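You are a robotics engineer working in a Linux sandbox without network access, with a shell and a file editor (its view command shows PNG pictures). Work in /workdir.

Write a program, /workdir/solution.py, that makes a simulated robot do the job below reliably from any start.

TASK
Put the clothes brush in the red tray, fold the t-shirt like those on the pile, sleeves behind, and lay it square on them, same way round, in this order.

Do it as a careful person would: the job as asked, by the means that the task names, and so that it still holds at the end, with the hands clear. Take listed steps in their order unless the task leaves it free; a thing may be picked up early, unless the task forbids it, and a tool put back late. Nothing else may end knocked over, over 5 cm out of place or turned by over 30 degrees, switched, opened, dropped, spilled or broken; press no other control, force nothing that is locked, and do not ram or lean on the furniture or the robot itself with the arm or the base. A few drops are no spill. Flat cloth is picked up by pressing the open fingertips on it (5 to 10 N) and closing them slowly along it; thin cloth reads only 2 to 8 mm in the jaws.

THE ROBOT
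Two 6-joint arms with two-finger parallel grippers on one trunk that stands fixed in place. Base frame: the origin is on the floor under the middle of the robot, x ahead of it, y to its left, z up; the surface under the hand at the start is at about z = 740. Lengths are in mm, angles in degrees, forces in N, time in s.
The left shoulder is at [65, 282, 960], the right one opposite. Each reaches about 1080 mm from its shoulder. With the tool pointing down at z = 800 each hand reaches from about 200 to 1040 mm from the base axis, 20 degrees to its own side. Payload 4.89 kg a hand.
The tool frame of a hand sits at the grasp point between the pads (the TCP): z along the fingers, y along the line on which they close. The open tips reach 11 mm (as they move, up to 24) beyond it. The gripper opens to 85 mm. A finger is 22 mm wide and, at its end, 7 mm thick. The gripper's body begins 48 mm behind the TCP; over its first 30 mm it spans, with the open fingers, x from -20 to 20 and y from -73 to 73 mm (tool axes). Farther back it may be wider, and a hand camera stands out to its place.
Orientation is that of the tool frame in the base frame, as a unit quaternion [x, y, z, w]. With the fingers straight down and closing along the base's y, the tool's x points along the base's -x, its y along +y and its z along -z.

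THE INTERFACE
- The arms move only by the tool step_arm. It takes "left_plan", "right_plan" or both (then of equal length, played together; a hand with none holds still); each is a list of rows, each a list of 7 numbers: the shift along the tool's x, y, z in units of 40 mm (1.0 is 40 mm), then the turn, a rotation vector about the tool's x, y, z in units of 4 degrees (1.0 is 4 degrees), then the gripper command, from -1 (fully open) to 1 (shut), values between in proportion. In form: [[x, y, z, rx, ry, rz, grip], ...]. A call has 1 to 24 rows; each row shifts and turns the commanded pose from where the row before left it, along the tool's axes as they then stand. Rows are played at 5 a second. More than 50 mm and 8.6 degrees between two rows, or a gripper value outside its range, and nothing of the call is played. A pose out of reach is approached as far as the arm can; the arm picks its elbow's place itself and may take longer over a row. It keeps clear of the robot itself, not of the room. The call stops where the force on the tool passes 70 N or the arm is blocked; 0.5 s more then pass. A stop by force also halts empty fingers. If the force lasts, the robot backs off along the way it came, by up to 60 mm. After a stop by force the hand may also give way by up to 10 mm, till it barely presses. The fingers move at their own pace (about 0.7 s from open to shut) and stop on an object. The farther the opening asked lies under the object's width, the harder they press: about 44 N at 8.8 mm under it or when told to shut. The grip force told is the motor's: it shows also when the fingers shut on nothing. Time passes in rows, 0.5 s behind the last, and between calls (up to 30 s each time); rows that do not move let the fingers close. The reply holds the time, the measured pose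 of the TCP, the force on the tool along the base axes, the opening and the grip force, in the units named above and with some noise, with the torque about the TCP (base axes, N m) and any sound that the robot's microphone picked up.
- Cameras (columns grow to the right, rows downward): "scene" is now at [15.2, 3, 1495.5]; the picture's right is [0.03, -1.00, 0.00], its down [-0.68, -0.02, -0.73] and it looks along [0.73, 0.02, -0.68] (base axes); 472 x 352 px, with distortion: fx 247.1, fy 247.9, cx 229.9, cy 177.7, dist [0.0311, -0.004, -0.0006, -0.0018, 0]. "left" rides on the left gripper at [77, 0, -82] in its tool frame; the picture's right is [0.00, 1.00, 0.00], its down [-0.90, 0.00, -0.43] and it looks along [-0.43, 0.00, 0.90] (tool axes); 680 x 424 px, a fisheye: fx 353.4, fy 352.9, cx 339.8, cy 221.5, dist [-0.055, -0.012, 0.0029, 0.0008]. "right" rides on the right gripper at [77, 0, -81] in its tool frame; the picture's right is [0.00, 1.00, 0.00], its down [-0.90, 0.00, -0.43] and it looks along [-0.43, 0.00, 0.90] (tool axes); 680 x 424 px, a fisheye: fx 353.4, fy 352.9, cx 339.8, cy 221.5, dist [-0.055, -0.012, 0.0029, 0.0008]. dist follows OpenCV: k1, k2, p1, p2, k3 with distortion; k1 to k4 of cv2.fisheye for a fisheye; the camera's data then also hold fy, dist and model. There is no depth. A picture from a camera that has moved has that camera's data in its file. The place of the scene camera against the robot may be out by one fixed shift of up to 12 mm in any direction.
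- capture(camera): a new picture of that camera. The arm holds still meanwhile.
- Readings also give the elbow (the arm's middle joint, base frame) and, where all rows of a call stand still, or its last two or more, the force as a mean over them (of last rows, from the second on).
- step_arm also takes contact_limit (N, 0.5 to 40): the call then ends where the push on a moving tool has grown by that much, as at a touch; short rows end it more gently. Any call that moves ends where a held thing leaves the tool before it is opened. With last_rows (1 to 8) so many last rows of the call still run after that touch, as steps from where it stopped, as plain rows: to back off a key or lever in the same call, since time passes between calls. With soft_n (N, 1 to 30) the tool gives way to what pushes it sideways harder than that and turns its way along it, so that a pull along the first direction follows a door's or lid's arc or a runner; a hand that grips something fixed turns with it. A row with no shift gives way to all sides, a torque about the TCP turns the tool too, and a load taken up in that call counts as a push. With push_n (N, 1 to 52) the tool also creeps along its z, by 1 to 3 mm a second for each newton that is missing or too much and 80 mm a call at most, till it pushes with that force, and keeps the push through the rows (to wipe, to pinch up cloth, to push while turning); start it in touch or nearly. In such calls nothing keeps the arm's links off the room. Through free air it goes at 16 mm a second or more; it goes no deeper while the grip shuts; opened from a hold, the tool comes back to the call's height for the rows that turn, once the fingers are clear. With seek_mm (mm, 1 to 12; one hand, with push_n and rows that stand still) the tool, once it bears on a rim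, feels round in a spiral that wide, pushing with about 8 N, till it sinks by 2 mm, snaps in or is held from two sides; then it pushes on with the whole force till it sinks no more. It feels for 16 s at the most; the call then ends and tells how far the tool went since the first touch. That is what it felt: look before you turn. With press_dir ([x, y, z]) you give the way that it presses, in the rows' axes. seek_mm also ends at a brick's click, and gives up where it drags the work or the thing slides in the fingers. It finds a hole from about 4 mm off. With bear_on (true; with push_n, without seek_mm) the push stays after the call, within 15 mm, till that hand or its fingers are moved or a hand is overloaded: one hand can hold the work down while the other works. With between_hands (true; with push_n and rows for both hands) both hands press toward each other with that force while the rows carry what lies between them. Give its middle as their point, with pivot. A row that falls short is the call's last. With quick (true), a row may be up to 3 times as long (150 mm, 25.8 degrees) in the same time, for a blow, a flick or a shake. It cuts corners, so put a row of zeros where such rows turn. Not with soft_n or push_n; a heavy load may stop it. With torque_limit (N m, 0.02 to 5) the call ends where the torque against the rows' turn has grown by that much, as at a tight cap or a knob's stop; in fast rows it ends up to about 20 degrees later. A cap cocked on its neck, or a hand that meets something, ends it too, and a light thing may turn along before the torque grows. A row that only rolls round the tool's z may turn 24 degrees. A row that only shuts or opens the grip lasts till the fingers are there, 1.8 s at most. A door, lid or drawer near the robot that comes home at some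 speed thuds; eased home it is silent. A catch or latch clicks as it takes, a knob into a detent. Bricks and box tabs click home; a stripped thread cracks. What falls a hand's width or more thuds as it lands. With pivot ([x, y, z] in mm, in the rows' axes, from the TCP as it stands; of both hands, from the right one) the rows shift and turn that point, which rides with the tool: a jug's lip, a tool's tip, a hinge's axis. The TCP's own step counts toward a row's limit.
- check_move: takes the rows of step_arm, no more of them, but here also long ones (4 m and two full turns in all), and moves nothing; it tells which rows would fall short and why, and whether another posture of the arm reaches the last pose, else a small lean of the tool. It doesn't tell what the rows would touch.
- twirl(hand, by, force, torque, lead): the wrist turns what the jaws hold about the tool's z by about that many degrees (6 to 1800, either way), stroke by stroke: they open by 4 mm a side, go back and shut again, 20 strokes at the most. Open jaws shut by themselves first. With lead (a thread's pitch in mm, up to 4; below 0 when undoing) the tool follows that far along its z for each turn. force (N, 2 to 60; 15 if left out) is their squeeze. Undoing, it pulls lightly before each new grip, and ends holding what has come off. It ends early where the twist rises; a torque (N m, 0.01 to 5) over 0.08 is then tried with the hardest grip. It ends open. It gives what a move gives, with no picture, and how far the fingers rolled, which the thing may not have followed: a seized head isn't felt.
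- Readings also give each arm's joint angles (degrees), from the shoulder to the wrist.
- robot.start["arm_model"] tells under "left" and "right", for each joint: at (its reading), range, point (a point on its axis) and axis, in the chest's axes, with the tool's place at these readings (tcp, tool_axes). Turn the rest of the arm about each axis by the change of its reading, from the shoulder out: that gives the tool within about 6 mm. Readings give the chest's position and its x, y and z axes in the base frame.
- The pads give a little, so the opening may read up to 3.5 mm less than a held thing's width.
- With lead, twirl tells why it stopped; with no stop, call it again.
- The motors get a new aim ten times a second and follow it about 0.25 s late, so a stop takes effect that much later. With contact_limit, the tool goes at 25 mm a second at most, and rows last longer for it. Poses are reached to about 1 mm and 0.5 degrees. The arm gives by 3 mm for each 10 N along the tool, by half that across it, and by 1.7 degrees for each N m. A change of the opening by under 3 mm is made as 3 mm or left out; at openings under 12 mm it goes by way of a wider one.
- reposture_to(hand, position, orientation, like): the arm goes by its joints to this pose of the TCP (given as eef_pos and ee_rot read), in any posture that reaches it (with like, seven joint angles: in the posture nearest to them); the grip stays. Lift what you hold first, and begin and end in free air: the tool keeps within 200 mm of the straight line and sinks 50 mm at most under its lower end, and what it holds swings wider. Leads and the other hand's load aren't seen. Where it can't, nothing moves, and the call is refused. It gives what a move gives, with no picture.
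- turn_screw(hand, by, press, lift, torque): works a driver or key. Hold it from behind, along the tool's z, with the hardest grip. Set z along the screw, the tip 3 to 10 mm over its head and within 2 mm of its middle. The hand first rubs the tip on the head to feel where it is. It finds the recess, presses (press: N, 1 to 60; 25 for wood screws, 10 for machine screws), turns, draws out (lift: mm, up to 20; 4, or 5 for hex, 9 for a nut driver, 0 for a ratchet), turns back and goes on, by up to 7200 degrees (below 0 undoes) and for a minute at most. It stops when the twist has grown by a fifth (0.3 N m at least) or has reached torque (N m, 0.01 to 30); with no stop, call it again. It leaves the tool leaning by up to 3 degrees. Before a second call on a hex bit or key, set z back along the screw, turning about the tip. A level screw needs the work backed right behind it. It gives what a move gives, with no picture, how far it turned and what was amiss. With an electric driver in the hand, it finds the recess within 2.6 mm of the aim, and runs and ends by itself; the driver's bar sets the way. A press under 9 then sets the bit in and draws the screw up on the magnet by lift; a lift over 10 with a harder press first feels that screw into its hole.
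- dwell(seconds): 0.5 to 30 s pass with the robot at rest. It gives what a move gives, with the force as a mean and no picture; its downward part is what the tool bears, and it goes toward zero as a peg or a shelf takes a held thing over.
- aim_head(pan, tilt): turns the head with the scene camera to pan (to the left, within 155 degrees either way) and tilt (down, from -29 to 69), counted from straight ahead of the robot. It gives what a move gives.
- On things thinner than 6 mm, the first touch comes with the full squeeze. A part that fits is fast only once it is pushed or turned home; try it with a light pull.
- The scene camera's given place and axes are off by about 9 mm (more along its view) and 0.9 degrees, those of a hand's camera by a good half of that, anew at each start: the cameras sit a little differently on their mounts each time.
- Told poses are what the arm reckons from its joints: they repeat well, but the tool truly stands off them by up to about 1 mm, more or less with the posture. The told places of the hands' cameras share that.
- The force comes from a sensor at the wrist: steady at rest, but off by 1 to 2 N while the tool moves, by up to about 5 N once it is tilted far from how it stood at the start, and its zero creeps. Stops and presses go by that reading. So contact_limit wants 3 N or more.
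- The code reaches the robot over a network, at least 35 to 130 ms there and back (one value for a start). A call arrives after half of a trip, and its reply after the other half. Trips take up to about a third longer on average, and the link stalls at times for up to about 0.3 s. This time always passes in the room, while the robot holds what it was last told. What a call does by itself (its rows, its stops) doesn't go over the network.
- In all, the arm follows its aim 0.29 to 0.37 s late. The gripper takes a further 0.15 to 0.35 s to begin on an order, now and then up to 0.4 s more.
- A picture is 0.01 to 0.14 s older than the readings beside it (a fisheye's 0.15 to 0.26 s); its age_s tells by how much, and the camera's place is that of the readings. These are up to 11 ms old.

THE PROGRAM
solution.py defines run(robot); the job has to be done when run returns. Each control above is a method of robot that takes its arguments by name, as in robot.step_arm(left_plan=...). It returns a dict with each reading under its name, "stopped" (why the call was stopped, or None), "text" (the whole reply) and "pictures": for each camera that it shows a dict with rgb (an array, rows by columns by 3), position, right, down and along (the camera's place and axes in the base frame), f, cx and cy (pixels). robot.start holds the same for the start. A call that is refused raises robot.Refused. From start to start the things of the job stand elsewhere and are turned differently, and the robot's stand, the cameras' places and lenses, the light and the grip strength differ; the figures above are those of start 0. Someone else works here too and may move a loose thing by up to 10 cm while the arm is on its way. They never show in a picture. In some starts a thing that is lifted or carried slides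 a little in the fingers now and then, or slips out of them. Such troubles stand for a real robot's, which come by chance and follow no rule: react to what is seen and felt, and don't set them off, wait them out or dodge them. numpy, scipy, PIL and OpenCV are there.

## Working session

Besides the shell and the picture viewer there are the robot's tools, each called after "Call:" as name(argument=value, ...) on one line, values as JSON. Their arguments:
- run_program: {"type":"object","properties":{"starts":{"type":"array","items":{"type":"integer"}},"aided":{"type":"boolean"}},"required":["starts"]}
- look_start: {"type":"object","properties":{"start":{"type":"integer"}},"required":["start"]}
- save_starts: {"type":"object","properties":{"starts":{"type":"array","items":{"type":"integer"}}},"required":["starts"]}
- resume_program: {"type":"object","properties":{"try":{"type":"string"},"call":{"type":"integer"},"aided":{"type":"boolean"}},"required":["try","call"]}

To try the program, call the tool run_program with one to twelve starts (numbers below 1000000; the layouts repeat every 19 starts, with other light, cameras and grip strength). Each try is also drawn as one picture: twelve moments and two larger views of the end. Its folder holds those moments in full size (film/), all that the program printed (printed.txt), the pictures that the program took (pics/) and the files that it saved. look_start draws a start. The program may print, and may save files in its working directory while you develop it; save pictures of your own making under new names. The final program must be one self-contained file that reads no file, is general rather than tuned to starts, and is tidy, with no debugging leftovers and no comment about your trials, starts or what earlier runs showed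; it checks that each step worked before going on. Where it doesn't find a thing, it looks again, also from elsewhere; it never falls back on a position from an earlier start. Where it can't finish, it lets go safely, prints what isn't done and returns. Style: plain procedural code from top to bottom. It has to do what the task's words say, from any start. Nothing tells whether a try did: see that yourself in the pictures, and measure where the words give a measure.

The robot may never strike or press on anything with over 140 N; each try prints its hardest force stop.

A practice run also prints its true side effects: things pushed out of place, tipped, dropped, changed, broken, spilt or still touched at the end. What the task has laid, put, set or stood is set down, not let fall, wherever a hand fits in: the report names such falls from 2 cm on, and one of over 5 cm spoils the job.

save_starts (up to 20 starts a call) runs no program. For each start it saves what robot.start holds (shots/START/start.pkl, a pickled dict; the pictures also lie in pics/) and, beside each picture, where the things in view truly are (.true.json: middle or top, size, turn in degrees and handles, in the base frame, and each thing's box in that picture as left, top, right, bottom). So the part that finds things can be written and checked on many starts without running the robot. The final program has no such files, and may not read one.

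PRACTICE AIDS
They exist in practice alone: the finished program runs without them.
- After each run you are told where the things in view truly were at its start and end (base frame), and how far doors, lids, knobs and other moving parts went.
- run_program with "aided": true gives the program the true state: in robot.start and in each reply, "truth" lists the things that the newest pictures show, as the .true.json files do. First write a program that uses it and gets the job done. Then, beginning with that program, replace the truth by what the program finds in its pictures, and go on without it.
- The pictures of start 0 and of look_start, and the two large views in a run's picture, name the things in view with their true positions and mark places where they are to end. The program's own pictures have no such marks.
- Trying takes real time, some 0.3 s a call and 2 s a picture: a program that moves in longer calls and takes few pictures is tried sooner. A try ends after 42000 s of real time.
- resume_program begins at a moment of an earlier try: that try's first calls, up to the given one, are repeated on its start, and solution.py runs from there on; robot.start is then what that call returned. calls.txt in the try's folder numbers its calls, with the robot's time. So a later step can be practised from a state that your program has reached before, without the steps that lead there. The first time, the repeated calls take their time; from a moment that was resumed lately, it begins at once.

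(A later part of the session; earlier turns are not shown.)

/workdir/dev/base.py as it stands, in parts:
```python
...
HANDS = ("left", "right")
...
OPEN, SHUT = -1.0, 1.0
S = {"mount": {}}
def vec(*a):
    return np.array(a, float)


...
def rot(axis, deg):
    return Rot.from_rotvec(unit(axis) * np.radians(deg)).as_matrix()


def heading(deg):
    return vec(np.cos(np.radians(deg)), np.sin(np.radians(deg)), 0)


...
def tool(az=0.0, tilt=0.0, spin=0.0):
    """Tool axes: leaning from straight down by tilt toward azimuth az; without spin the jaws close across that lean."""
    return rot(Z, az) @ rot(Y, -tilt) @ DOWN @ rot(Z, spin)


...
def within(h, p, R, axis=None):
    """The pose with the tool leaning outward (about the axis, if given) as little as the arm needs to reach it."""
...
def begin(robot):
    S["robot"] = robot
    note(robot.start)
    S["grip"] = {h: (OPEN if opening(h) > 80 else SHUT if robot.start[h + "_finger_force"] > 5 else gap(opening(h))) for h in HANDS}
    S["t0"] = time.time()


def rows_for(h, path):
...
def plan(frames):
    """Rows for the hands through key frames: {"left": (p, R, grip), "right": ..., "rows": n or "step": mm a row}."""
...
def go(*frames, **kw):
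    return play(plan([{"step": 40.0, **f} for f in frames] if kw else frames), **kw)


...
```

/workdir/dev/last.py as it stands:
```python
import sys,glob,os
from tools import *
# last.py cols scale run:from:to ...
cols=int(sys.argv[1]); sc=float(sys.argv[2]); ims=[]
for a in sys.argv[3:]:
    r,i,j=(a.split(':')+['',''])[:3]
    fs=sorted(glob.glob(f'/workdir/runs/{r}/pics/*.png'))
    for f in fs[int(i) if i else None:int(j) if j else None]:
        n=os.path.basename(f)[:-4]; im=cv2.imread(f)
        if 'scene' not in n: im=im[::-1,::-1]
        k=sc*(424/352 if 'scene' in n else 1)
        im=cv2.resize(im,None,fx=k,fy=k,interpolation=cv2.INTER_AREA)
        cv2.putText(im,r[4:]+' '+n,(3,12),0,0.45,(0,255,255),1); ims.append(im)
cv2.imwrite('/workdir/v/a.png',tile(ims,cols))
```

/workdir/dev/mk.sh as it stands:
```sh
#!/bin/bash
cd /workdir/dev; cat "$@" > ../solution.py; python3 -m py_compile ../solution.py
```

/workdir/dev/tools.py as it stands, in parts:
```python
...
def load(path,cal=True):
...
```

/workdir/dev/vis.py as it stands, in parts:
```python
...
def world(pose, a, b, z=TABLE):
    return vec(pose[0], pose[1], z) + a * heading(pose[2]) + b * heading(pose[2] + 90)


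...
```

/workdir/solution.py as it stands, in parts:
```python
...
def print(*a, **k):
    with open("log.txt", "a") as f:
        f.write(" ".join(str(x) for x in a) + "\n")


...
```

View /workdir/v/a.png

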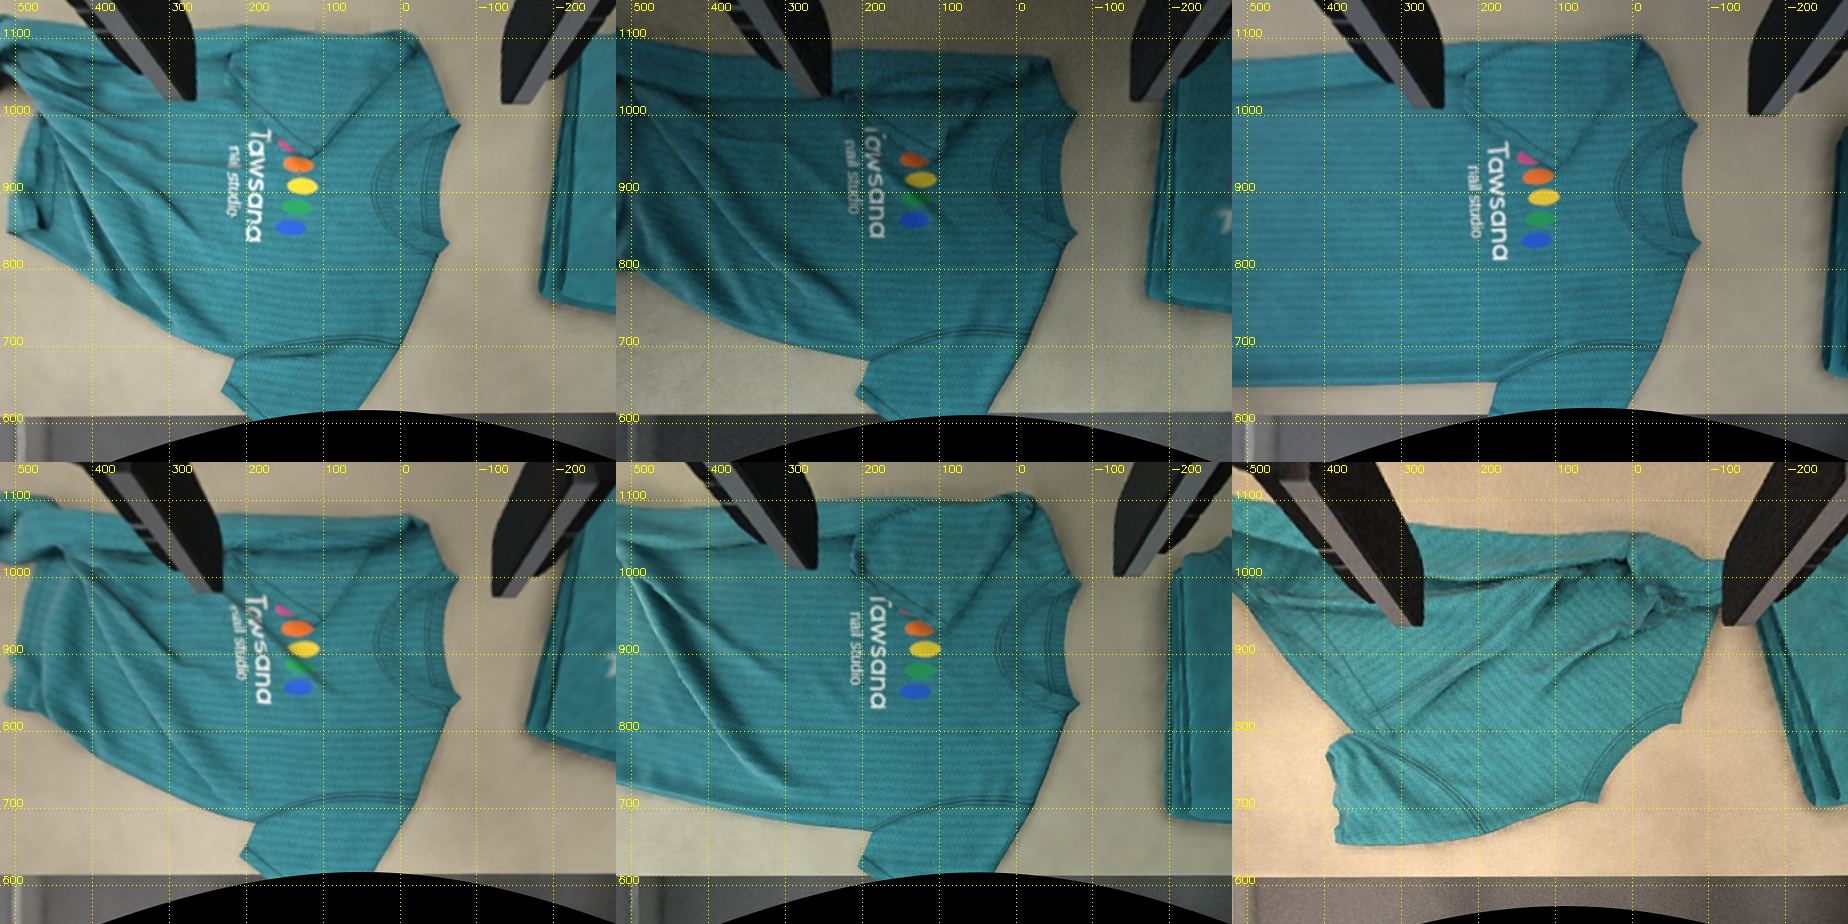

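```bash
cd /workdir/runs/015_start0 && sed -n '/^def run/,$p' solution.py | head -70; head -c 3500 log.txt; cd /workdir/dev; python3 - <<'E'
import pickle,json,glob
s=pickle.load(open('/workdir/shots/0/start.pkl','rb'))
print(s['arm_model']['left'])
print(open(glob.glob('/workdir/shots/0/pics/*scene.true.json')[0]).read()[:3500])
E
```

```text
def run(robot):
    np.set_printoptions(suppress=True, linewidth=200)
    begin(robot)
    go({"right": (vec(640, 100, 1080), tool(0), SHUT), "left": (vec(880, 400, 1080), tool(0), SHUT)})
    for half, y in ((105, 315), (124, 315), (112, 285)):
        m = vec(770, y)
        go(across(m, -90, half, 900))
        go(across(m, -90, half, 810))
        for name, frames in {
            "old": [across(m - (0, 200), -90, half, 1030, 0, 60), across(vec(760, 60), -75, half, 1170, 0, 60)],
            "a": [across(m - (0, 130), -85, half, 950, 0, 60), across(vec(770, 130), -65, half, 1170, 0, 60), across(vec(780, -40), -45, half, 1170, 0, 70)],
            "b": [across(m - (0, 130), -90, half, 950, 0, 60), across(vec(760, 160), -75, half, 1170, 0, 60), across(vec(760, 100), -55, half, 1170, 0, 60), across(vec(780, -40), -45, half, 1170, 0, 70)],
            "c": [across(m - (0, 100), -90, half, 930, 0, 60), across(vec(740, 200), -90, half, 1170, 0, 60), across(vec(740, 150), -50, half, 1170, 0, 60), across(vec(780, -40), -35, half, 1170, 0, 70)],
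        }.items():
            r = robot.check_move(**{h + "_plan": rows_for(h, p) for h, p in plan(frames).items()})
            print(half, y, name, r["text"][:400].replace("\n", " / "))
   rows 5 quick True took 2.0 miss 1 
   rows 3 quick True took 1.6 miss 1 
   rows 1 quick True took 1.9 miss 1 
105 315 old left hand would fall short: row 5, 6 (row 5: the arm would meet the other arm; short by 17.0 mm and 1.0 degrees; another posture of the arm reaches the last pose)
105 315 a every row is in reach
105 315 b every row is in reach
105 315 c every row is in reach
   rows 1 quick True took 2.3 miss 2 
   rows 1 quick True took 0.9 miss 2 
124 315 old every row is in reach
124 315 a every row is in reach
124 315 b every row is in reach
124 315 c every row is in reach
   rows 1 quick True took 1.5 miss 2 
   rows 1 quick True took 0.9 miss 2 
112 285 old every row is in reach
112 285 a every row is in reach
112 285 b every row is in reach
112 285 c every row is in reach
{'at': [-2.24, 18.27, 0.0, 89.49, 107.74, 89.99, -2.27], 'range': [[-170.0, 170.0], [-95.0, 112.0], [0.0, 0.0], [2.0, 164.0], [-66.0, 273.0], [-170.0, 170.0], [-175.0, 175.0]], 'point': [[60.0, 420.0, 0.0], [65.4, 282.1, 0.0], [65.4, 282.1, 0.0], [193.4, 418.2, 403.6], [566.4, 432.8, 284.0], [571.4, 305.9, 284.0], [671.3, 309.8, 183.9]], 'axis': [[0.0, 0.0, -1.0], [-0.0391, 0.9992, 0.0], [0.0, 0.0, 0.0], [-0.0391, 0.9992, 0.0], [0.0391, -0.9992, 0.0], [0.9992, 0.0391, -0.0004], [0.0004, 0.0002, 1.0]], 'slides': [False, False, False, False, False, False, False], 'tcp': [671.2, 309.8, 41.9], 'tool_axes': [[-1.0, 0.0005, 0.0004], [0.0005, 1.0, -0.0002], [-0.0004, -0.0002, -1.0]]}
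{"time_s": 0.0, "things": [{"name": "clothes brush", "centre": [912.0, -353.0, 795.0], "size": [40.0, 120.0, 32.0], "yaw": -80.0, "tilt": 0, "foot_top_z": [779.0, 811.0], "box": [307, 146, 323, 166]}, {"name": "tee caddy", "top": [804.0, 438.0, 744.0], "size": [92.0, 162.0], "yaw": -97.0}, {"name": "teal t-shirt", "centre": [847.0, -29.0, 784.0], "corners": [[777.0, -119.0, 743.0], [992.0, -94.0, 747.0], [919.0, 80.0, 750.0], [772.0, 35.0, 801.0]], "top_z": 884.0, "own_corners": [[855.0, -122.0, 743.0], [829.0, -18.0, 742.0], [972.0, -109.0, 752.0], [788.0, -97.0, 741.0]], "lies_open": 0.12, "neck": [879.0, 81.0, 744.0], "box": [217, 144, 265, 188]}, {"name": "red tray", "centre": [804.0, 438.0, 757.0], "size": [110.0, 180.0, 35.0], "yaw": -97.0, "tilt": 0, "foot_top_z": [740.0, 775.0], "box": [111, 158, 154, 192]}, {"name": "folded teal t-shirt", "centre": [922.0, -371.0, 769.0], "size": [286.0, 372.0, 20.0], "yaw": -94.0, "tilt": 0, "foot_top_z": [760.0, 779.0], "box": [284, 138, 359, 188]}, {"name": "folded teal t-shirt", "centre": [916.0, -365.0, 750.0], "size": [286.0, 372.0, 20.0], "yaw": -96.0, "tilt": 0, "foot_top_z": [740.0, 760.0], "box": [284, 143, 354, 194]}]}
```

```bash
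cd /workdir/dev && cat > k1.py <<'E'


def on_line(pose, b, z, lean, step=100):
    out = {}
    for h, a in (("left", -171), ("right", 90)):
        out[h] = within(h, world(pose, a, b, z), rot(heading(pose[2]), -lean[h]) @ tool(pose[2]))
    return {**out, "step": step}


def run(robot):
    np.set_printoptions(suppress=True, linewidth=200)
    begin(robot)
    go({"right": (vec(850, -100, 1250), tool(0), SHUT), "left": (vec(600, 300, 1250), tool(0), SHUT)})
    for phi in (0, -12, 18):
        for y0 in (-140, -190, -240):
            pose = vec(725, y0, phi)
            try:
                go(on_line(pose, 70, 1280, {"left": 0, "right": 0}))
            except Trouble as t:
                print(phi, y0, "start", t)
                continue
            for ll, rl in ((0, 0), (0, -25), (20, 0), (20, -25), (40, -25), (-20, -25)):
                lean = {"left": ll, "right": rl}
                frames = [on_line(pose, 180, 1080, {"left": 0, "right": 0}), on_line(pose, 20, 940, lean, 50), on_line(pose, -141, 815, lean, 50), on_line(pose, -170, 900, lean, 50)]
                paths = plan(frames)
                r = robot.check_move(**{h + "_plan": rows_for(h, p) for h, p in paths.items()})
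                print(phi, y0, lean, len(paths["left"]), "tilt", [round(np.degrees(np.arccos(-paths[h][-4][1][2, 2]))) for h in HANDS], r["text"][:300].replace("\n", " / "))
            go({"right": (vec(850, -100, 1250), tool(0), SHUT), "left": (vec(600, 200, 1250), tool(0), SHUT)})
E
./mk.sh base.py cam.py k1.py; python3 -c "
exec(open('base.py').read())
import builtins
builtins.print((rot(heading(0),-30)@tool(0))[:,2])"
```

```text
[ 0.        -0.5       -0.8660254]
```

Call:
run_program(starts=[0], aided=true)

```text
start 0: the program crashed; ended at 2 s after 1 calls; force stops 0; side effects: none; picture: runs/017_start0/film.png
truly, at the start (base frame, mm): clothes brush middle [912.0, -353.0, 795.0], turned -80.0 degrees; tee caddy top [804.0, 438.0, 744.0], turned -97.0 degrees; teal t-shirt middle [847.0, -29.0, 784.0], its own corners (two of the hem, then the upper outer ends) [[855.0, -122.0, 743.0], [829.0, -18.0, 742.0], [972.0, -109.0, 752.0], [788.0, -97.0, 741.0]], the middle of its top edge [879.0, 81.0, 744.0], 12% lying open; red tray middle [804.0, 438.0, 757.0], turned -97.0 degrees; folded teal t-shirt middle [922.0, -371.0, 769.0], turned -94.0 degrees; folded teal t-shirt middle [916.0, -365.0, 750.0], turned -96.0 degrees
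truly, at the end (base frame, mm): clothes brush middle [912.0, -353.0, 795.0], turned -80.0 degrees; tee caddy top [804.0, 438.0, 744.0], turned -97.0 degrees; teal t-shirt middle [847.0, -29.0, 784.0], its own corners (two of the hem, then the upper outer ends) [[855.0, -122.0, 743.0], [829.0, -18.0, 742.0], [972.0, -109.0, 752.0], [788.0, -97.0, 741.0]], the middle of its top edge [879.0, 81.0, 744.0], 12% lying open
Traceback (most recent call last):
  File "solution.py", line 271, in run
    go(on_line(pose, 70, 1280, {"left": 0, "right": 0}))
       ~~~~~~~^^^^^^^^^^^^^^^^^^^^^^^^^^^^^^^^^^^^^^^^^
  File "solution.py", line 259, in on_line
    out[h] = within(h, world(pose, a, b, z), rot(heading(pose[2]), -lean[h]) @ tool(pose[2]))
                       ^^^^^
NameError: name 'world' is not defined
```

```bash
cd /workdir/runs; ls -d 017*; grep -v "^   rows" 017_start0/log.txt | cut -c1-230
```

```text
017_start0
```

```bash
cd /workdir/dev && ./mk.sh base.py cam.py vis.py k1.py
```

```text
(no output)
```

Call:
run_program(starts=[0], aided=true)

```text
start 0: the program ran to its end; ended at 36 s after 59 calls; force stops 0; side effects: none; picture: runs/018_start0/film.png
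truly, at the start (base frame, mm): clothes brush middle [912.0, -353.0, 795.0], turned -80.0 degrees; tee caddy top [804.0, 438.0, 744.0], turned -97.0 degrees; teal t-shirt middle [847.0, -29.0, 784.0], its own corners (two of the hem, then the upper outer ends) [[855.0, -122.0, 743.0], [829.0, -18.0, 742.0], [972.0, -109.0, 752.0], [788.0, -97.0, 741.0]], the middle of its top edge [879.0, 81.0, 744.0], 12% lying open; red tray middle [804.0, 438.0, 757.0], turned -97.0 degrees; folded teal t-shirt middle [922.0, -371.0, 769.0], turned -94.0 degrees; folded teal t-shirt middle [916.0, -365.0, 750.0], turned -96.0 degrees
truly, at the end (base frame, mm): clothes brush middle [912.0, -353.0, 795.0], turned -80.0 degrees; tee caddy top [804.0, 438.0, 744.0], turned -97.0 degrees; teal t-shirt middle [847.0, -29.0, 784.0], its own corners (two of the hem, then the upper outer ends) [[855.0, -122.0, 743.0], [829.0, -18.0, 742.0], [972.0, -109.0, 752.0], [788.0, -97.0, 741.0]], the middle of its top edge [879.0, 81.0, 744.0], 12% lying open
```

```bash
cd /workdir/runs; grep -v "^   rows" 018_start0/log.txt | cut -c1-230
```

```text
0 -140 {'left': 0, 'right': 0} 15 tilt [0, 0] every row is in reach
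0 -140 {'left': 0, 'right': -25} 15 tilt [0, 25] every row is in reach
0 -140 {'left': 20, 'right': 0} 15 tilt [20, 0] every row is in reach
0 -140 {'left': 20, 'right': -25} 15 tilt [20, 25] every row is in reach
0 -140 {'left': 40, 'right': -25} 15 tilt [40, 25] every row is in reach
0 -140 {'left': -20, 'right': -25} 15 tilt [16, 25] every row is in reach
0 -190 {'left': 0, 'right': 0} 15 tilt [0, 0] every row is in reach
0 -190 {'left': 0, 'right': -25} 15 tilt [0, 25] every row is in reach
0 -190 {'left': 20, 'right': 0} 15 tilt [20, 0] every row is in reach
0 -190 {'left': 20, 'right': -25} 15 tilt [20, 25] every row is in reach
0 -190 {'left': 40, 'right': -25} 15 tilt [40, 25] every row is in reach
0 -190 {'left': -20, 'right': -25} 15 tilt [12, 25] every row is in reach
0 -240 {'left': 0, 'right': 0} 15 tilt [6, 0] every row is in reach
0 -240 {'left': 0, 'right': -25} 15 tilt [6, 25] every row is in reach
0 -240 {'left': 20, 'right': 0} 15 tilt [20, 0] every row is in reach
0 -240 {'left': 20, 'right': -25} 15 tilt [20, 25] every row is in reach
0 -240 {'left': 40, 'right': -25} 15 tilt [40, 25] every row is in reach
0 -240 {'left': -20, 'right': -25} 15 tilt [11, 25] every row is in reach
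-12 -140 {'left': 0, 'right': 0} 15 tilt [0, 0] every row is in reach
-12 -140 {'left': 0, 'right': -25} 15 tilt [0, 25] every row is in reach
-12 -140 {'left': 20, 'right': 0} 15 tilt [20, 0] every row is in reach
-12 -140 {'left': 20, 'right': -25} 15 tilt [20, 25] every row is in reach
-12 -140 {'left': 40, 'right': -25} 15 tilt [40, 25] every row is in reach
-12 -140 {'left': -20, 'right': -25} 15 tilt [20, 25] every row is in reach
-12 -190 {'left': 0, 'right': 0} 15 tilt [0, 0] every row is in reach
-12 -190 {'left': 0, 'right': -25} 15 tilt [0, 25] every row is in reach
-12 -190 {'left': 20, 'right': 0} 15 tilt [20, 0] every row is in reach
-12 -190 {'left': 20, 'right': -25} 15 tilt [20, 25] every row is in reach
-12 -190 {'left': 40, 'right': -25} 15 tilt [40, 25] every row is in reach
-12 -190 {'left': -20, 'right': -25} 15 tilt [18, 25] every row is in reach
-12 -240 {'left': 0, 'right': 0} 15 tilt [0, 0] every row is in reach
-12 -240 {'left': 0, 'right': -25} 15 tilt [0, 25] every row is in reach
-12 -240 {'left': 20, 'right': 0} 15 tilt [20, 0] every row is in reach
-12 -240 {'left': 20, 'right': -25} 15 tilt [20, 25] every row is in reach
-12 -240 {'left': 40, 'right': -25} 15 tilt [40, 25] every row is in reach
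-12 -240 {'left': -20, 'right': -25} 15 tilt [14, 25] every row is in reach
18 -140 start a hand fell short
18 -190 start a hand fell short
18 -240 {'left': 0, 'right': 0} 15 tilt [21, 0] every row is in reach
18 -240 {'left': 0, 'right': -25} 15 tilt [21, 25] every row is in reach
18 -240 {'left': 20, 'right': 0} 15 tilt [26, 0] every row is in reach
18 -240 {'left': 20, 'right': -25} 15 tilt [26, 25] every row is in reach
18 -240 {'left': 40, 'right': -25} 15 tilt [40, 25] every row is in reach
18 -240 {'left': -20, 'right': -25} 15 tilt [21, 25] every row is in reach
```

```bash
cd /workdir/dev && grep -h "truth sleeves\|truth hem\|  print\|  hem" ../runs/01[234]_start*/log.txt | cut -c1-200 | head -60; python3 - <<'E'
import glob,json
print(sorted(round(t['yaw']+90) for f in glob.glob('/workdir/shots/*/pics/*scene.true.json') for t in json.load(open(f))['things'] if t['name'].startswith('folded') and t['centre'][2]>760))
E
for r in 013_start0 013_start3 013_start5 014_start7; do ls ../runs/$r/pics/*.png | xargs -n1 basename | tail -14 | tr '\n' ' '; echo; done
```

```text
  truth sleeves H1 H2 S1 S2 [[684, 498, 1312], [706, 402, 891], [648, 233, 1196], [673, -2, 1095]] neck [675, -142, 1291] open 0.14 top 1334.0 corners [[684, -211, 1319], [684, -211, 1319], [688, 508,
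  print 0.0 low [690. 388. 927.] wide 248.0
  truth hem H1 H2 S1 S2 [[639, 485, 744], [801, 433, 742], [621, 227, 741], [673, 13, 741]] neck [602, -117, 739] open 0.28 top 804.0 corners [[650, -177, 742], [805, 436, 754], [631, 495, 749], [628,
  hem {'left': array([806., 431., 744.]), 'right': array([758., 170., 744.])} 265.0
  truth sleeves H1 H2 S1 S2 [[681, -131, 836], [693, 330, 826], [679, 511, 1330], [688, -198, 1313]] neck [655, 149, 1197] open 0.11 top 1336.0 corners [[681, -221, 1308], [695, -218, 1319], [697, 513
  print 0.0 low [690. 283. 844.] wide 463.0
  truth hem H1 H2 S1 S2 [[990, -135, 742], [998, 338, 749], [630, 480, 741], [643, -180, 745]] neck [613, 150, 742] open 0.56 top 798.0 corners [[621, -186, 742], [990, -135, 742], [998, 338, 749], [6
  hem {'left': array([998., 335., 744.]), 'right': array([ 986., -127.,  744.])} 462.0
  truth sleeves H1 H2 S1 S2 [[718, 361, 792], [779, 59, 874], [650, -96, 1230], [680, 458, 1308]] neck [656, 63, 1237] open 0.13 top 1338.0 corners [[686, -162, 1319], [687, 468, 1318], [680, 464, 131
  print 0.014069094888228858 low [690. 269. 827.] wide 346.0
  truth hem H1 H2 S1 S2 [[707, 370, 744], [712, 39, 741], [939, -78, 741], [953, 431, 741]] neck [968, 61, 754] open 0.46 top 799.0 corners [[669, -11, 742], [973, -144, 748], [1005, 420, 753], [656, 
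  hem {'left': array([662., 359., 744.]), 'right': array([671.,  -4., 744.])} 363.0
  truth sleeves H1 H2 S1 S2 [[682, -103, 859], [685, 362, 866], [681, 505, 1320], [685, -177, 1319]] neck [655, 153, 1178] open 0.12 top 1336.0 corners [[684, -222, 1320], [692, -226, 1322], [687, 523
  print 0.0 low [690. -82. 843.] wide 477.0
  truth hem H1 H2 S1 S2 [[961, -98, 758], [948, 366, 742], [626, 471, 747], [641, -161, 755]] neck [601, 149, 739] open 0.53 top 794.0 corners [[630, -207, 749], [964, -103, 746], [948, 366, 742], [61
  hem {'left': array([950., 362., 744.]), 'right': array([962., -97., 744.])} 459.0
  truth sleeves H1 H2 S1 S2 [[682, -100, 818], [714, 354, 776], [690, 504, 1246], [687, -170, 1308]] neck [651, 211, 1228] open 0.12 top 1333.0 corners [[677, -182, 1316], [688, -185, 1317], [691, 503
  print 0.0 low [690. 210. 815.] wide 439.0
  truth hem H1 H2 S1 S2 [[1021, -103, 747], [999, 353, 742], [672, 485, 763], [634, -145, 743]] neck [620, 209, 742] open 0.62 top 810.0 corners [[637, -170, 747], [1025, -105, 758], [1027, 363, 754],
  hem {'left': array([1031.,  359.,  744.]), 'right': array([1031., -100.,  744.])} 459.0
  truth sleeves H1 H2 S1 S2 [[698, 390, 812], [708, -82, 820], [684, -169, 1309], [681, 469, 1307]] neck [667, 105, 1221] open 0.12 top 1336.0 corners [[678, -195, 1328], [686, -193, 1335], [688, 496,
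  print 0.001115324559446799 low [690. 344. 833.] wide 449.0
  truth hem H1 H2 S1 S2 [[1024, 400, 742], [1020, -70, 747], [642, -141, 748], [654, 446, 749]] neck [600, 111, 704] open 0.62 top 791.0 corners [[623, -170, 755], [1028, -63, 752], [1024, 400, 742], 
  hem {'left': array([1025.,  398.,  744.]), 'right': array([1031.,  -55.,  744.])} 453.0
[-12, -12, -7, -4, -4, 7, 8, 10, 11, 13, 13]
024_left.png 027_left.png 029_left.png 031_left.png 032_left.png 043_left.png 056_right.png 062_right.png 068_scene.png 075_right.png 077_right.png 084_right.png 088_left.png 093_scene.png 
024_left.png 027_left.png 029_left.png 031_left.png 032_left.png 043_left.png 056_right.png 062_right.png 068_scene.png 075_right.png 077_right.png 083_right.png 086_left.png 091_scene.png 
004_right.png 007_right.png 009_right.png 012_right.png 014_right.png 016_right.png 017_right.png 020_left.png 022_left.png 024_left.png 027_left.png 029_left.png 031_left.png 032_left.png 
100_scene.png 102_left.png 108_scene.png 110_right.png 115_scene.png 117_left.png 122_scene.png 124_right.png 129_scene.png 132_right.png 138_scene.png 141_left.png 142_right.png 146_scene.png 
```

```bash
cd /workdir/dev && grep -l "truth sleeves" ../runs/01*/log.txt; python3 last.py 4 0.62 014_start0:-4: 014_start3:-4: 014_start5:-4: 014_start7:-4: 014_start9:-4: 014_start16:-4:
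```

```text
../runs/014_start0/log.txt
../runs/014_start16/log.txt
../runs/014_start3/log.txt
../runs/014_start5/log.txt
../runs/014_start7/log.txt
../runs/014_start9/log.txt
```

View /workdir/v/a.png

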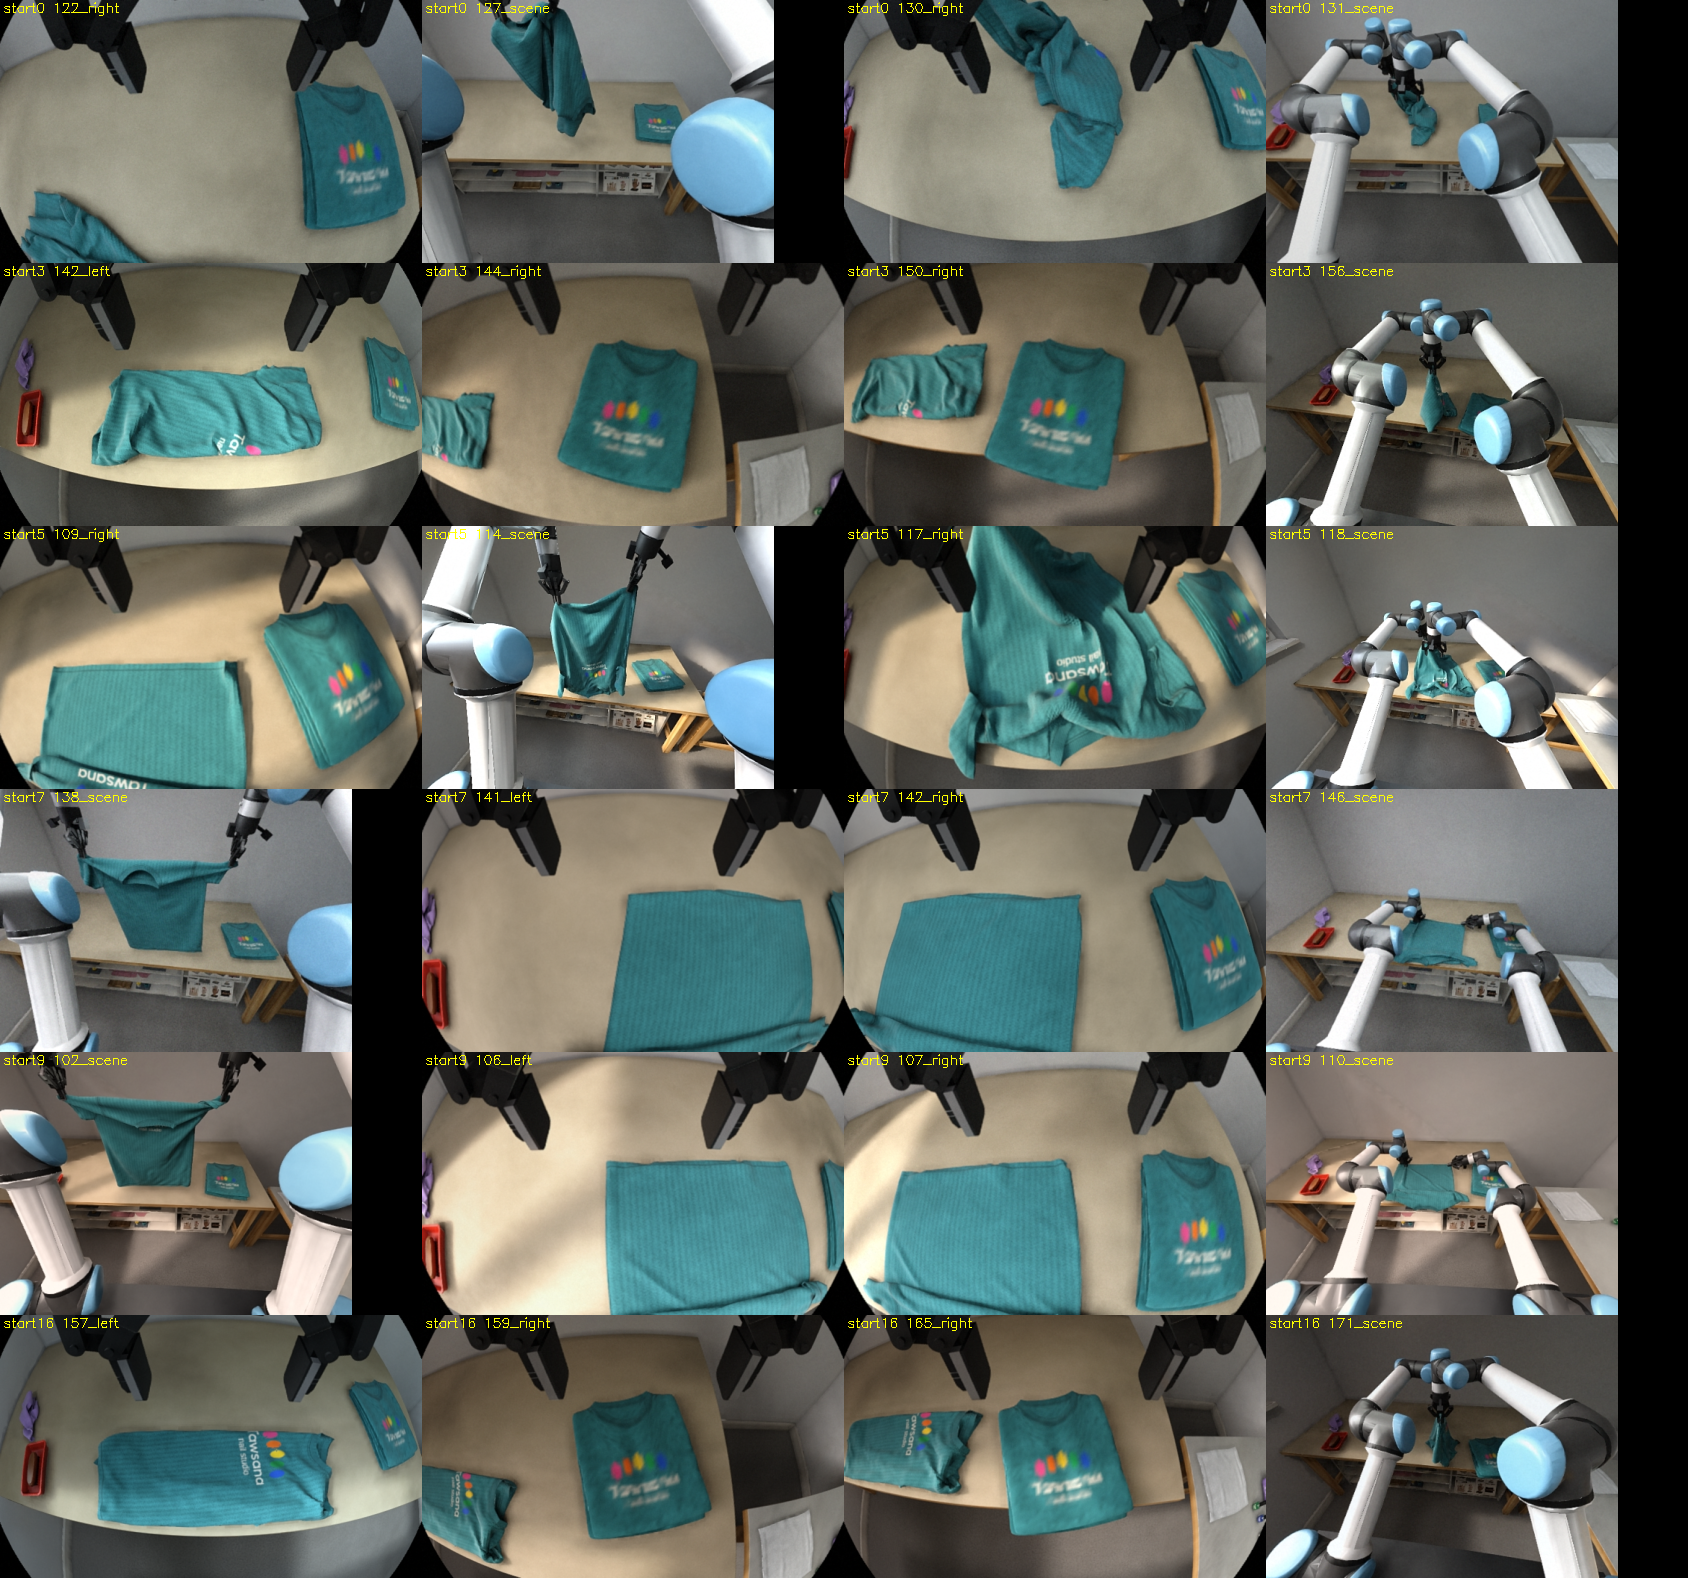

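```bash
cd /workdir/dev && cat > k1.py <<'E'


def on_line(pose, b, z, lean, step=100):
    out = {}
    for h, a in (("left", -163), ("right", 99)):
        out[h] = within(h, world(pose, a, b, z), rot(heading(pose[2]), -lean[h]) @ tool(pose[2]))
    return {**out, "step": step}


def chk(tag, frames):
    paths = plan(frames)
    r = S["robot"].check_move(**{h + "_plan": rows_for(h, p) for h, p in paths.items()})
    print(tag, len(paths["left"]), "tilt", [round(np.degrees(np.arccos(-paths[h][-1][1][2, 2]))) for h in HANDS], r["text"][:300].replace("\n", " / "))


def run(robot):
    np.set_printoptions(suppress=True, linewidth=200)
    begin(robot)
    L0, L1 = {"left": 0, "right": 0}, {"left": 5, "right": -20}
    home = {"right": (vec(850, -100, 1100), tool(0), SHUT), "left": (vec(600, 300, 1100), tool(0), SHUT)}
    for th, y in ((-10, 108), (-10, 150), (-20, 150), (0, 108), (0, 150)):
        go(home)
        pose = vec(*world(vec(640, y, th), 163, 0)[:2], th)
        for tilt in (0, 20):
            fr = lambda z: {h: within(h, world(pose, a, 0, z), tool(th, tilt if h == "left" else 0), heading(th + 90)) for h, a in (("left", -163), ("right", 99))}
            chk(f"pinch {th} {y} {tilt}", [fr(950), fr(815), fr(765)])
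            chk(f"lift {th} {y} {tilt}", [fr(950), fr(815), on_line(pose, 0, 1000, L1), on_line(pose, -100, 1280, L1)])
    for phi in (0, -12, 13):
        for y0 in (-200, -260, -310):
            go(home)
            pose = vec(725, y0, phi)
            try:
                go(on_line(vec(770, -50, -10), 0, 1250, L1), on_line(pose, -47, 1320, L1))
            except Trouble as t:
                print(phi, y0, "start", t)
                continue
            for lean in (L0, L1):
                chk(f"z {phi} {y0} {lean}", [on_line(pose, 113, 1167, lean), on_line(pose, 225, 1073, lean), on_line(pose, 20, 940, lean, 50), on_line(pose, -141, 812, lean, 50)])
E
./mk.sh base.py cam.py vis.py k1.py
```

```text
(no output)
```

Call:
run_program(starts=[0], aided=true)

```text
start 0: the program crashed; ended at 4 s after 12 calls; force stops 0; side effects: none; picture: runs/019_start0/film.png
truly, at the start (base frame, mm): clothes brush middle [912.0, -353.0, 795.0], turned -80.0 degrees; tee caddy top [804.0, 438.0, 744.0], turned -97.0 degrees; teal t-shirt middle [847.0, -29.0, 784.0], its own corners (two of the hem, then the upper outer ends) [[855.0, -122.0, 743.0], [829.0, -18.0, 742.0], [972.0, -109.0, 752.0], [788.0, -97.0, 741.0]], the middle of its top edge [879.0, 81.0, 744.0], 12% lying open; red tray middle [804.0, 438.0, 757.0], turned -97.0 degrees; folded teal t-shirt middle [922.0, -371.0, 769.0], turned -94.0 degrees; folded teal t-shirt middle [916.0, -365.0, 750.0], turned -96.0 degrees
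truly, at the end (base frame, mm): clothes brush middle [912.0, -353.0, 795.0], turned -80.0 degrees; tee caddy top [804.0, 438.0, 744.0], turned -97.0 degrees; teal t-shirt middle [847.0, -29.0, 784.0], its own corners (two of the hem, then the upper outer ends) [[855.0, -122.0, 743.0], [829.0, -18.0, 742.0], [972.0, -109.0, 752.0], [788.0, -97.0, 741.0]], the middle of its top edge [879.0, 81.0, 744.0], 12% lying open; red tray middle [804.0, 438.0, 757.0], turned -97.0 degrees; folded teal t-shirt middle [922.0, -371.0, 769.0], turned -94.0 degrees; folded teal t-shirt middle [916.0, -365.0, 750.0], turned -96.0 degrees
solution.py:612: RuntimeWarning: invalid value encountered in arccos
  print(tag, len(paths["left"]), "tilt", [round(np.degrees(np.arccos(-paths[h][-1][1][2, 2]))) for h in HANDS], r["text"][:300].replace("\n", " / "))
Traceback (most recent call last):
  File "solution.py", line 625, in run
    chk(f"pinch {th} {y} {tilt}", [fr(950), fr(815), fr(765)])
    ~~~^^^^^^^^^^^^^^^^^^^^^^^^^^^^^^^^^^^^^^^^^^^^^^^^^^^^^^^
  File "solution.py", line 612, in chk
    print(tag, len(paths["left"]), "tilt", [round(np.degrees(np.arccos(-paths[h][-1][1][2, 2]))) for h in HANDS], r["text"][:300].replace("\n", " / "))
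                                            ~~~~~^^^^^^^^^^^^^^^^^^^^^^^^^^^^^^^^^^^^^^^^^^^^^^^
ValueError: cannot convert float NaN to integer
```

```bash
cd /workdir/runs; grep -v "^   rows" 019_start0/log.txt | cut -c1-230
```

```text
pinch -10 108 0 6 tilt [0, 20] every row is in reach
lift -10 108 0 10 tilt [5, 42] every row is in reach
pinch -10 108 20 6 tilt [20, 20] every row is in reach
lift -10 108 20 10 tilt [5, 42] every row is in reach
pinch -10 150 0 6 tilt [0, 30] left hand would fall short: row 3 (row 3: the arm would meet the other arm; short by 4.0 mm and 0.0 degrees; another posture of the arm reaches the last pose)
lift -10 150 0 11 tilt [5, 47] left hand would fall short: row 3 (row 3: the arm would meet the other arm; short by 4.0 mm and 0.0 degrees; another posture of the arm reaches the last pose)
pinch -10 150 20 6 tilt [20, 30] every row is in reach
lift -10 150 20 11 tilt [5, 47] every row is in reach
```

```bash
cd /workdir/dev && sed -i 's/np.arccos(-paths\[h\]\[-1\]\[1\]\[2, 2\])/np.arccos(min(1, -paths[h][-1][1][2, 2]))/' k1.py && ./mk.sh base.py cam.py vis.py k1.py
```

```text
(no output)
```

Call:
run_program(starts=[0], aided=true)

```text
start 0: the program ran to its end; ended at 58 s after 61 calls; force stops 0; side effects: none; picture: runs/020_start0/film.png
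truly, at the start (base frame, mm): clothes brush middle [912.0, -353.0, 795.0], turned -80.0 degrees; tee caddy top [804.0, 438.0, 744.0], turned -97.0 degrees; teal t-shirt middle [847.0, -29.0, 784.0], its own corners (two of the hem, then the upper outer ends) [[855.0, -122.0, 743.0], [829.0, -18.0, 742.0], [972.0, -109.0, 752.0], [788.0, -97.0, 741.0]], the middle of its top edge [879.0, 81.0, 744.0], 12% lying open; red tray middle [804.0, 438.0, 757.0], turned -97.0 degrees; folded teal t-shirt middle [922.0, -371.0, 769.0], turned -94.0 degrees; folded teal t-shirt middle [916.0, -365.0, 750.0], turned -96.0 degrees
truly, at the end (base frame, mm): clothes brush middle [912.0, -353.0, 795.0], turned -80.0 degrees; tee caddy top [804.0, 438.0, 744.0], turned -97.0 degrees; teal t-shirt middle [847.0, -29.0, 784.0], its own corners (two of the hem, then the upper outer ends) [[855.0, -122.0, 743.0], [829.0, -18.0, 742.0], [972.0, -109.0, 752.0], [788.0, -97.0, 741.0]], the middle of its top edge [879.0, 81.0, 744.0], 12% lying open
```

```bash
cd /workdir/runs; grep -v "^   rows" 020_start0/log.txt | cut -c1-230
```

```text
pinch -10 108 0 6 tilt [0, 20] every row is in reach
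lift -10 108 0 10 tilt [5, 42] every row is in reach
pinch -10 108 20 6 tilt [20, 20] every row is in reach
lift -10 108 20 10 tilt [5, 42] every row is in reach
pinch -10 150 0 6 tilt [0, 30] left hand would fall short: row 3, 4 (row 3: the arm would meet the other arm; short by 6.0 mm and 0.0 degrees; another posture of the arm reaches the last pose)
lift -10 150 0 11 tilt [5, 47] left hand would fall short: row 3, 4 (row 3: the arm would meet the other arm; short by 6.0 mm and 0.0 degrees; another posture of the arm reaches the last pose)
pinch -10 150 20 6 tilt [20, 30] every row is in reach
lift -10 150 20 11 tilt [5, 47] every row is in reach
pinch -20 150 0 6 tilt [0, 18] every row is in reach
lift -20 150 0 10 tilt [5, 37] every row is in reach
pinch -20 150 20 6 tilt [20, 18] every row is in reach
lift -20 150 20 10 tilt [5, 37] every row is in reach
pinch 0 108 0 6 tilt [0, 28] left hand would fall short: row 3, 4 (row 3: the arm would meet the other arm; short by 15.0 mm and 0.0 degrees; another posture of the arm reaches the last pose) / right hand would fall short: row 3, 
lift 0 108 0 10 tilt [6, 52] left hand would fall short: row 3, 4 (row 3: the arm would meet the other arm; short by 15.0 mm and 0.0 degrees; another posture of the arm reaches the last pose) / right hand would fall short: row 3, 
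pinch 0 108 20 6 tilt [20, 28] every row is in reach
lift 0 108 20 10 tilt [6, 52] every row is in reach
pinch 0 150 0 6 tilt [0, 42] left hand would fall short: row 3, 4 (row 3: the arm would meet the other arm; short by 13.0 mm and 0.0 degrees; another posture of the arm reaches the last pose) / right hand would fall short: row 3, 
lift 0 150 0 11 tilt [5, 56] left hand would fall short: row 3, 4 (row 3: the arm would meet the other arm; short by 13.0 mm and 0.0 degrees; another posture of the arm reaches the last pose) / right hand would fall short: row 3, 
pinch 0 150 20 6 tilt [20, 42] right hand would fall short: row 3, 4, 5, 6 (row 3: the arm would meet the other arm; short by 19.0 mm and 2.0 degrees; another posture of the arm reaches the last pose)
lift 0 150 20 11 tilt [5, 56] right hand would fall short: row 3, 4, 5 (row 3: the arm would meet the other arm; short by 19.0 mm and 2.0 degrees; another posture of the arm reaches the last pose)
z 0 -200 {'left': 0, 'right': 0} 15 tilt [2, 0] every row is in reach
z 0 -200 {'left': 5, 'right': -20} 15 tilt [5, 20] every row is in reach
z 0 -260 {'left': 0, 'right': 0} 15 tilt [14, 0] every row is in reach
z 0 -260 {'left': 5, 'right': -20} 15 tilt [14, 20] every row is in reach
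z 0 -310 {'left': 0, 'right': 0} 15 tilt [26, 0] every row is in reach
z 0 -310 {'left': 5, 'right': -20} 15 tilt [26, 20] every row is in reach
z -12 -200 {'left': 0, 'right': 0} 15 tilt [0, 0] every row is in reach
z -12 -200 {'left': 5, 'right': -20} 15 tilt [5, 20] every row is in reach
z -12 -260 {'left': 0, 'right': 0} 15 tilt [4, 0] every row is in reach
z -12 -260 {'left': 5, 'right': -20} 15 tilt [5, 20] every row is in reach
z -12 -310 {'left': 0, 'right': 0} 15 tilt [14, 0] every row is in reach
z -12 -310 {'left': 5, 'right': -20} 15 tilt [14, 20] every row is in reach
z 13 -200 {'left': 0, 'right': 0} 15 tilt [14, 0] every row is in reach
z 13 -200 {'left': 5, 'right': -20} 15 tilt [13, 20] every row is in reach
z 13 -260 {'left': 0, 'right': 0} 15 tilt [28, 0] every row is in reach
z 13 -260 {'left': 5, 'right': -20} 15 tilt [27, 20] every row is in reach
z 13 -310 {'left': 0, 'right': 0} 15 tilt [44, 0] every row is in reach
z 13 -310 {'left': 5, 'right': -20} 15 tilt [45, 20] every row is in reach
```

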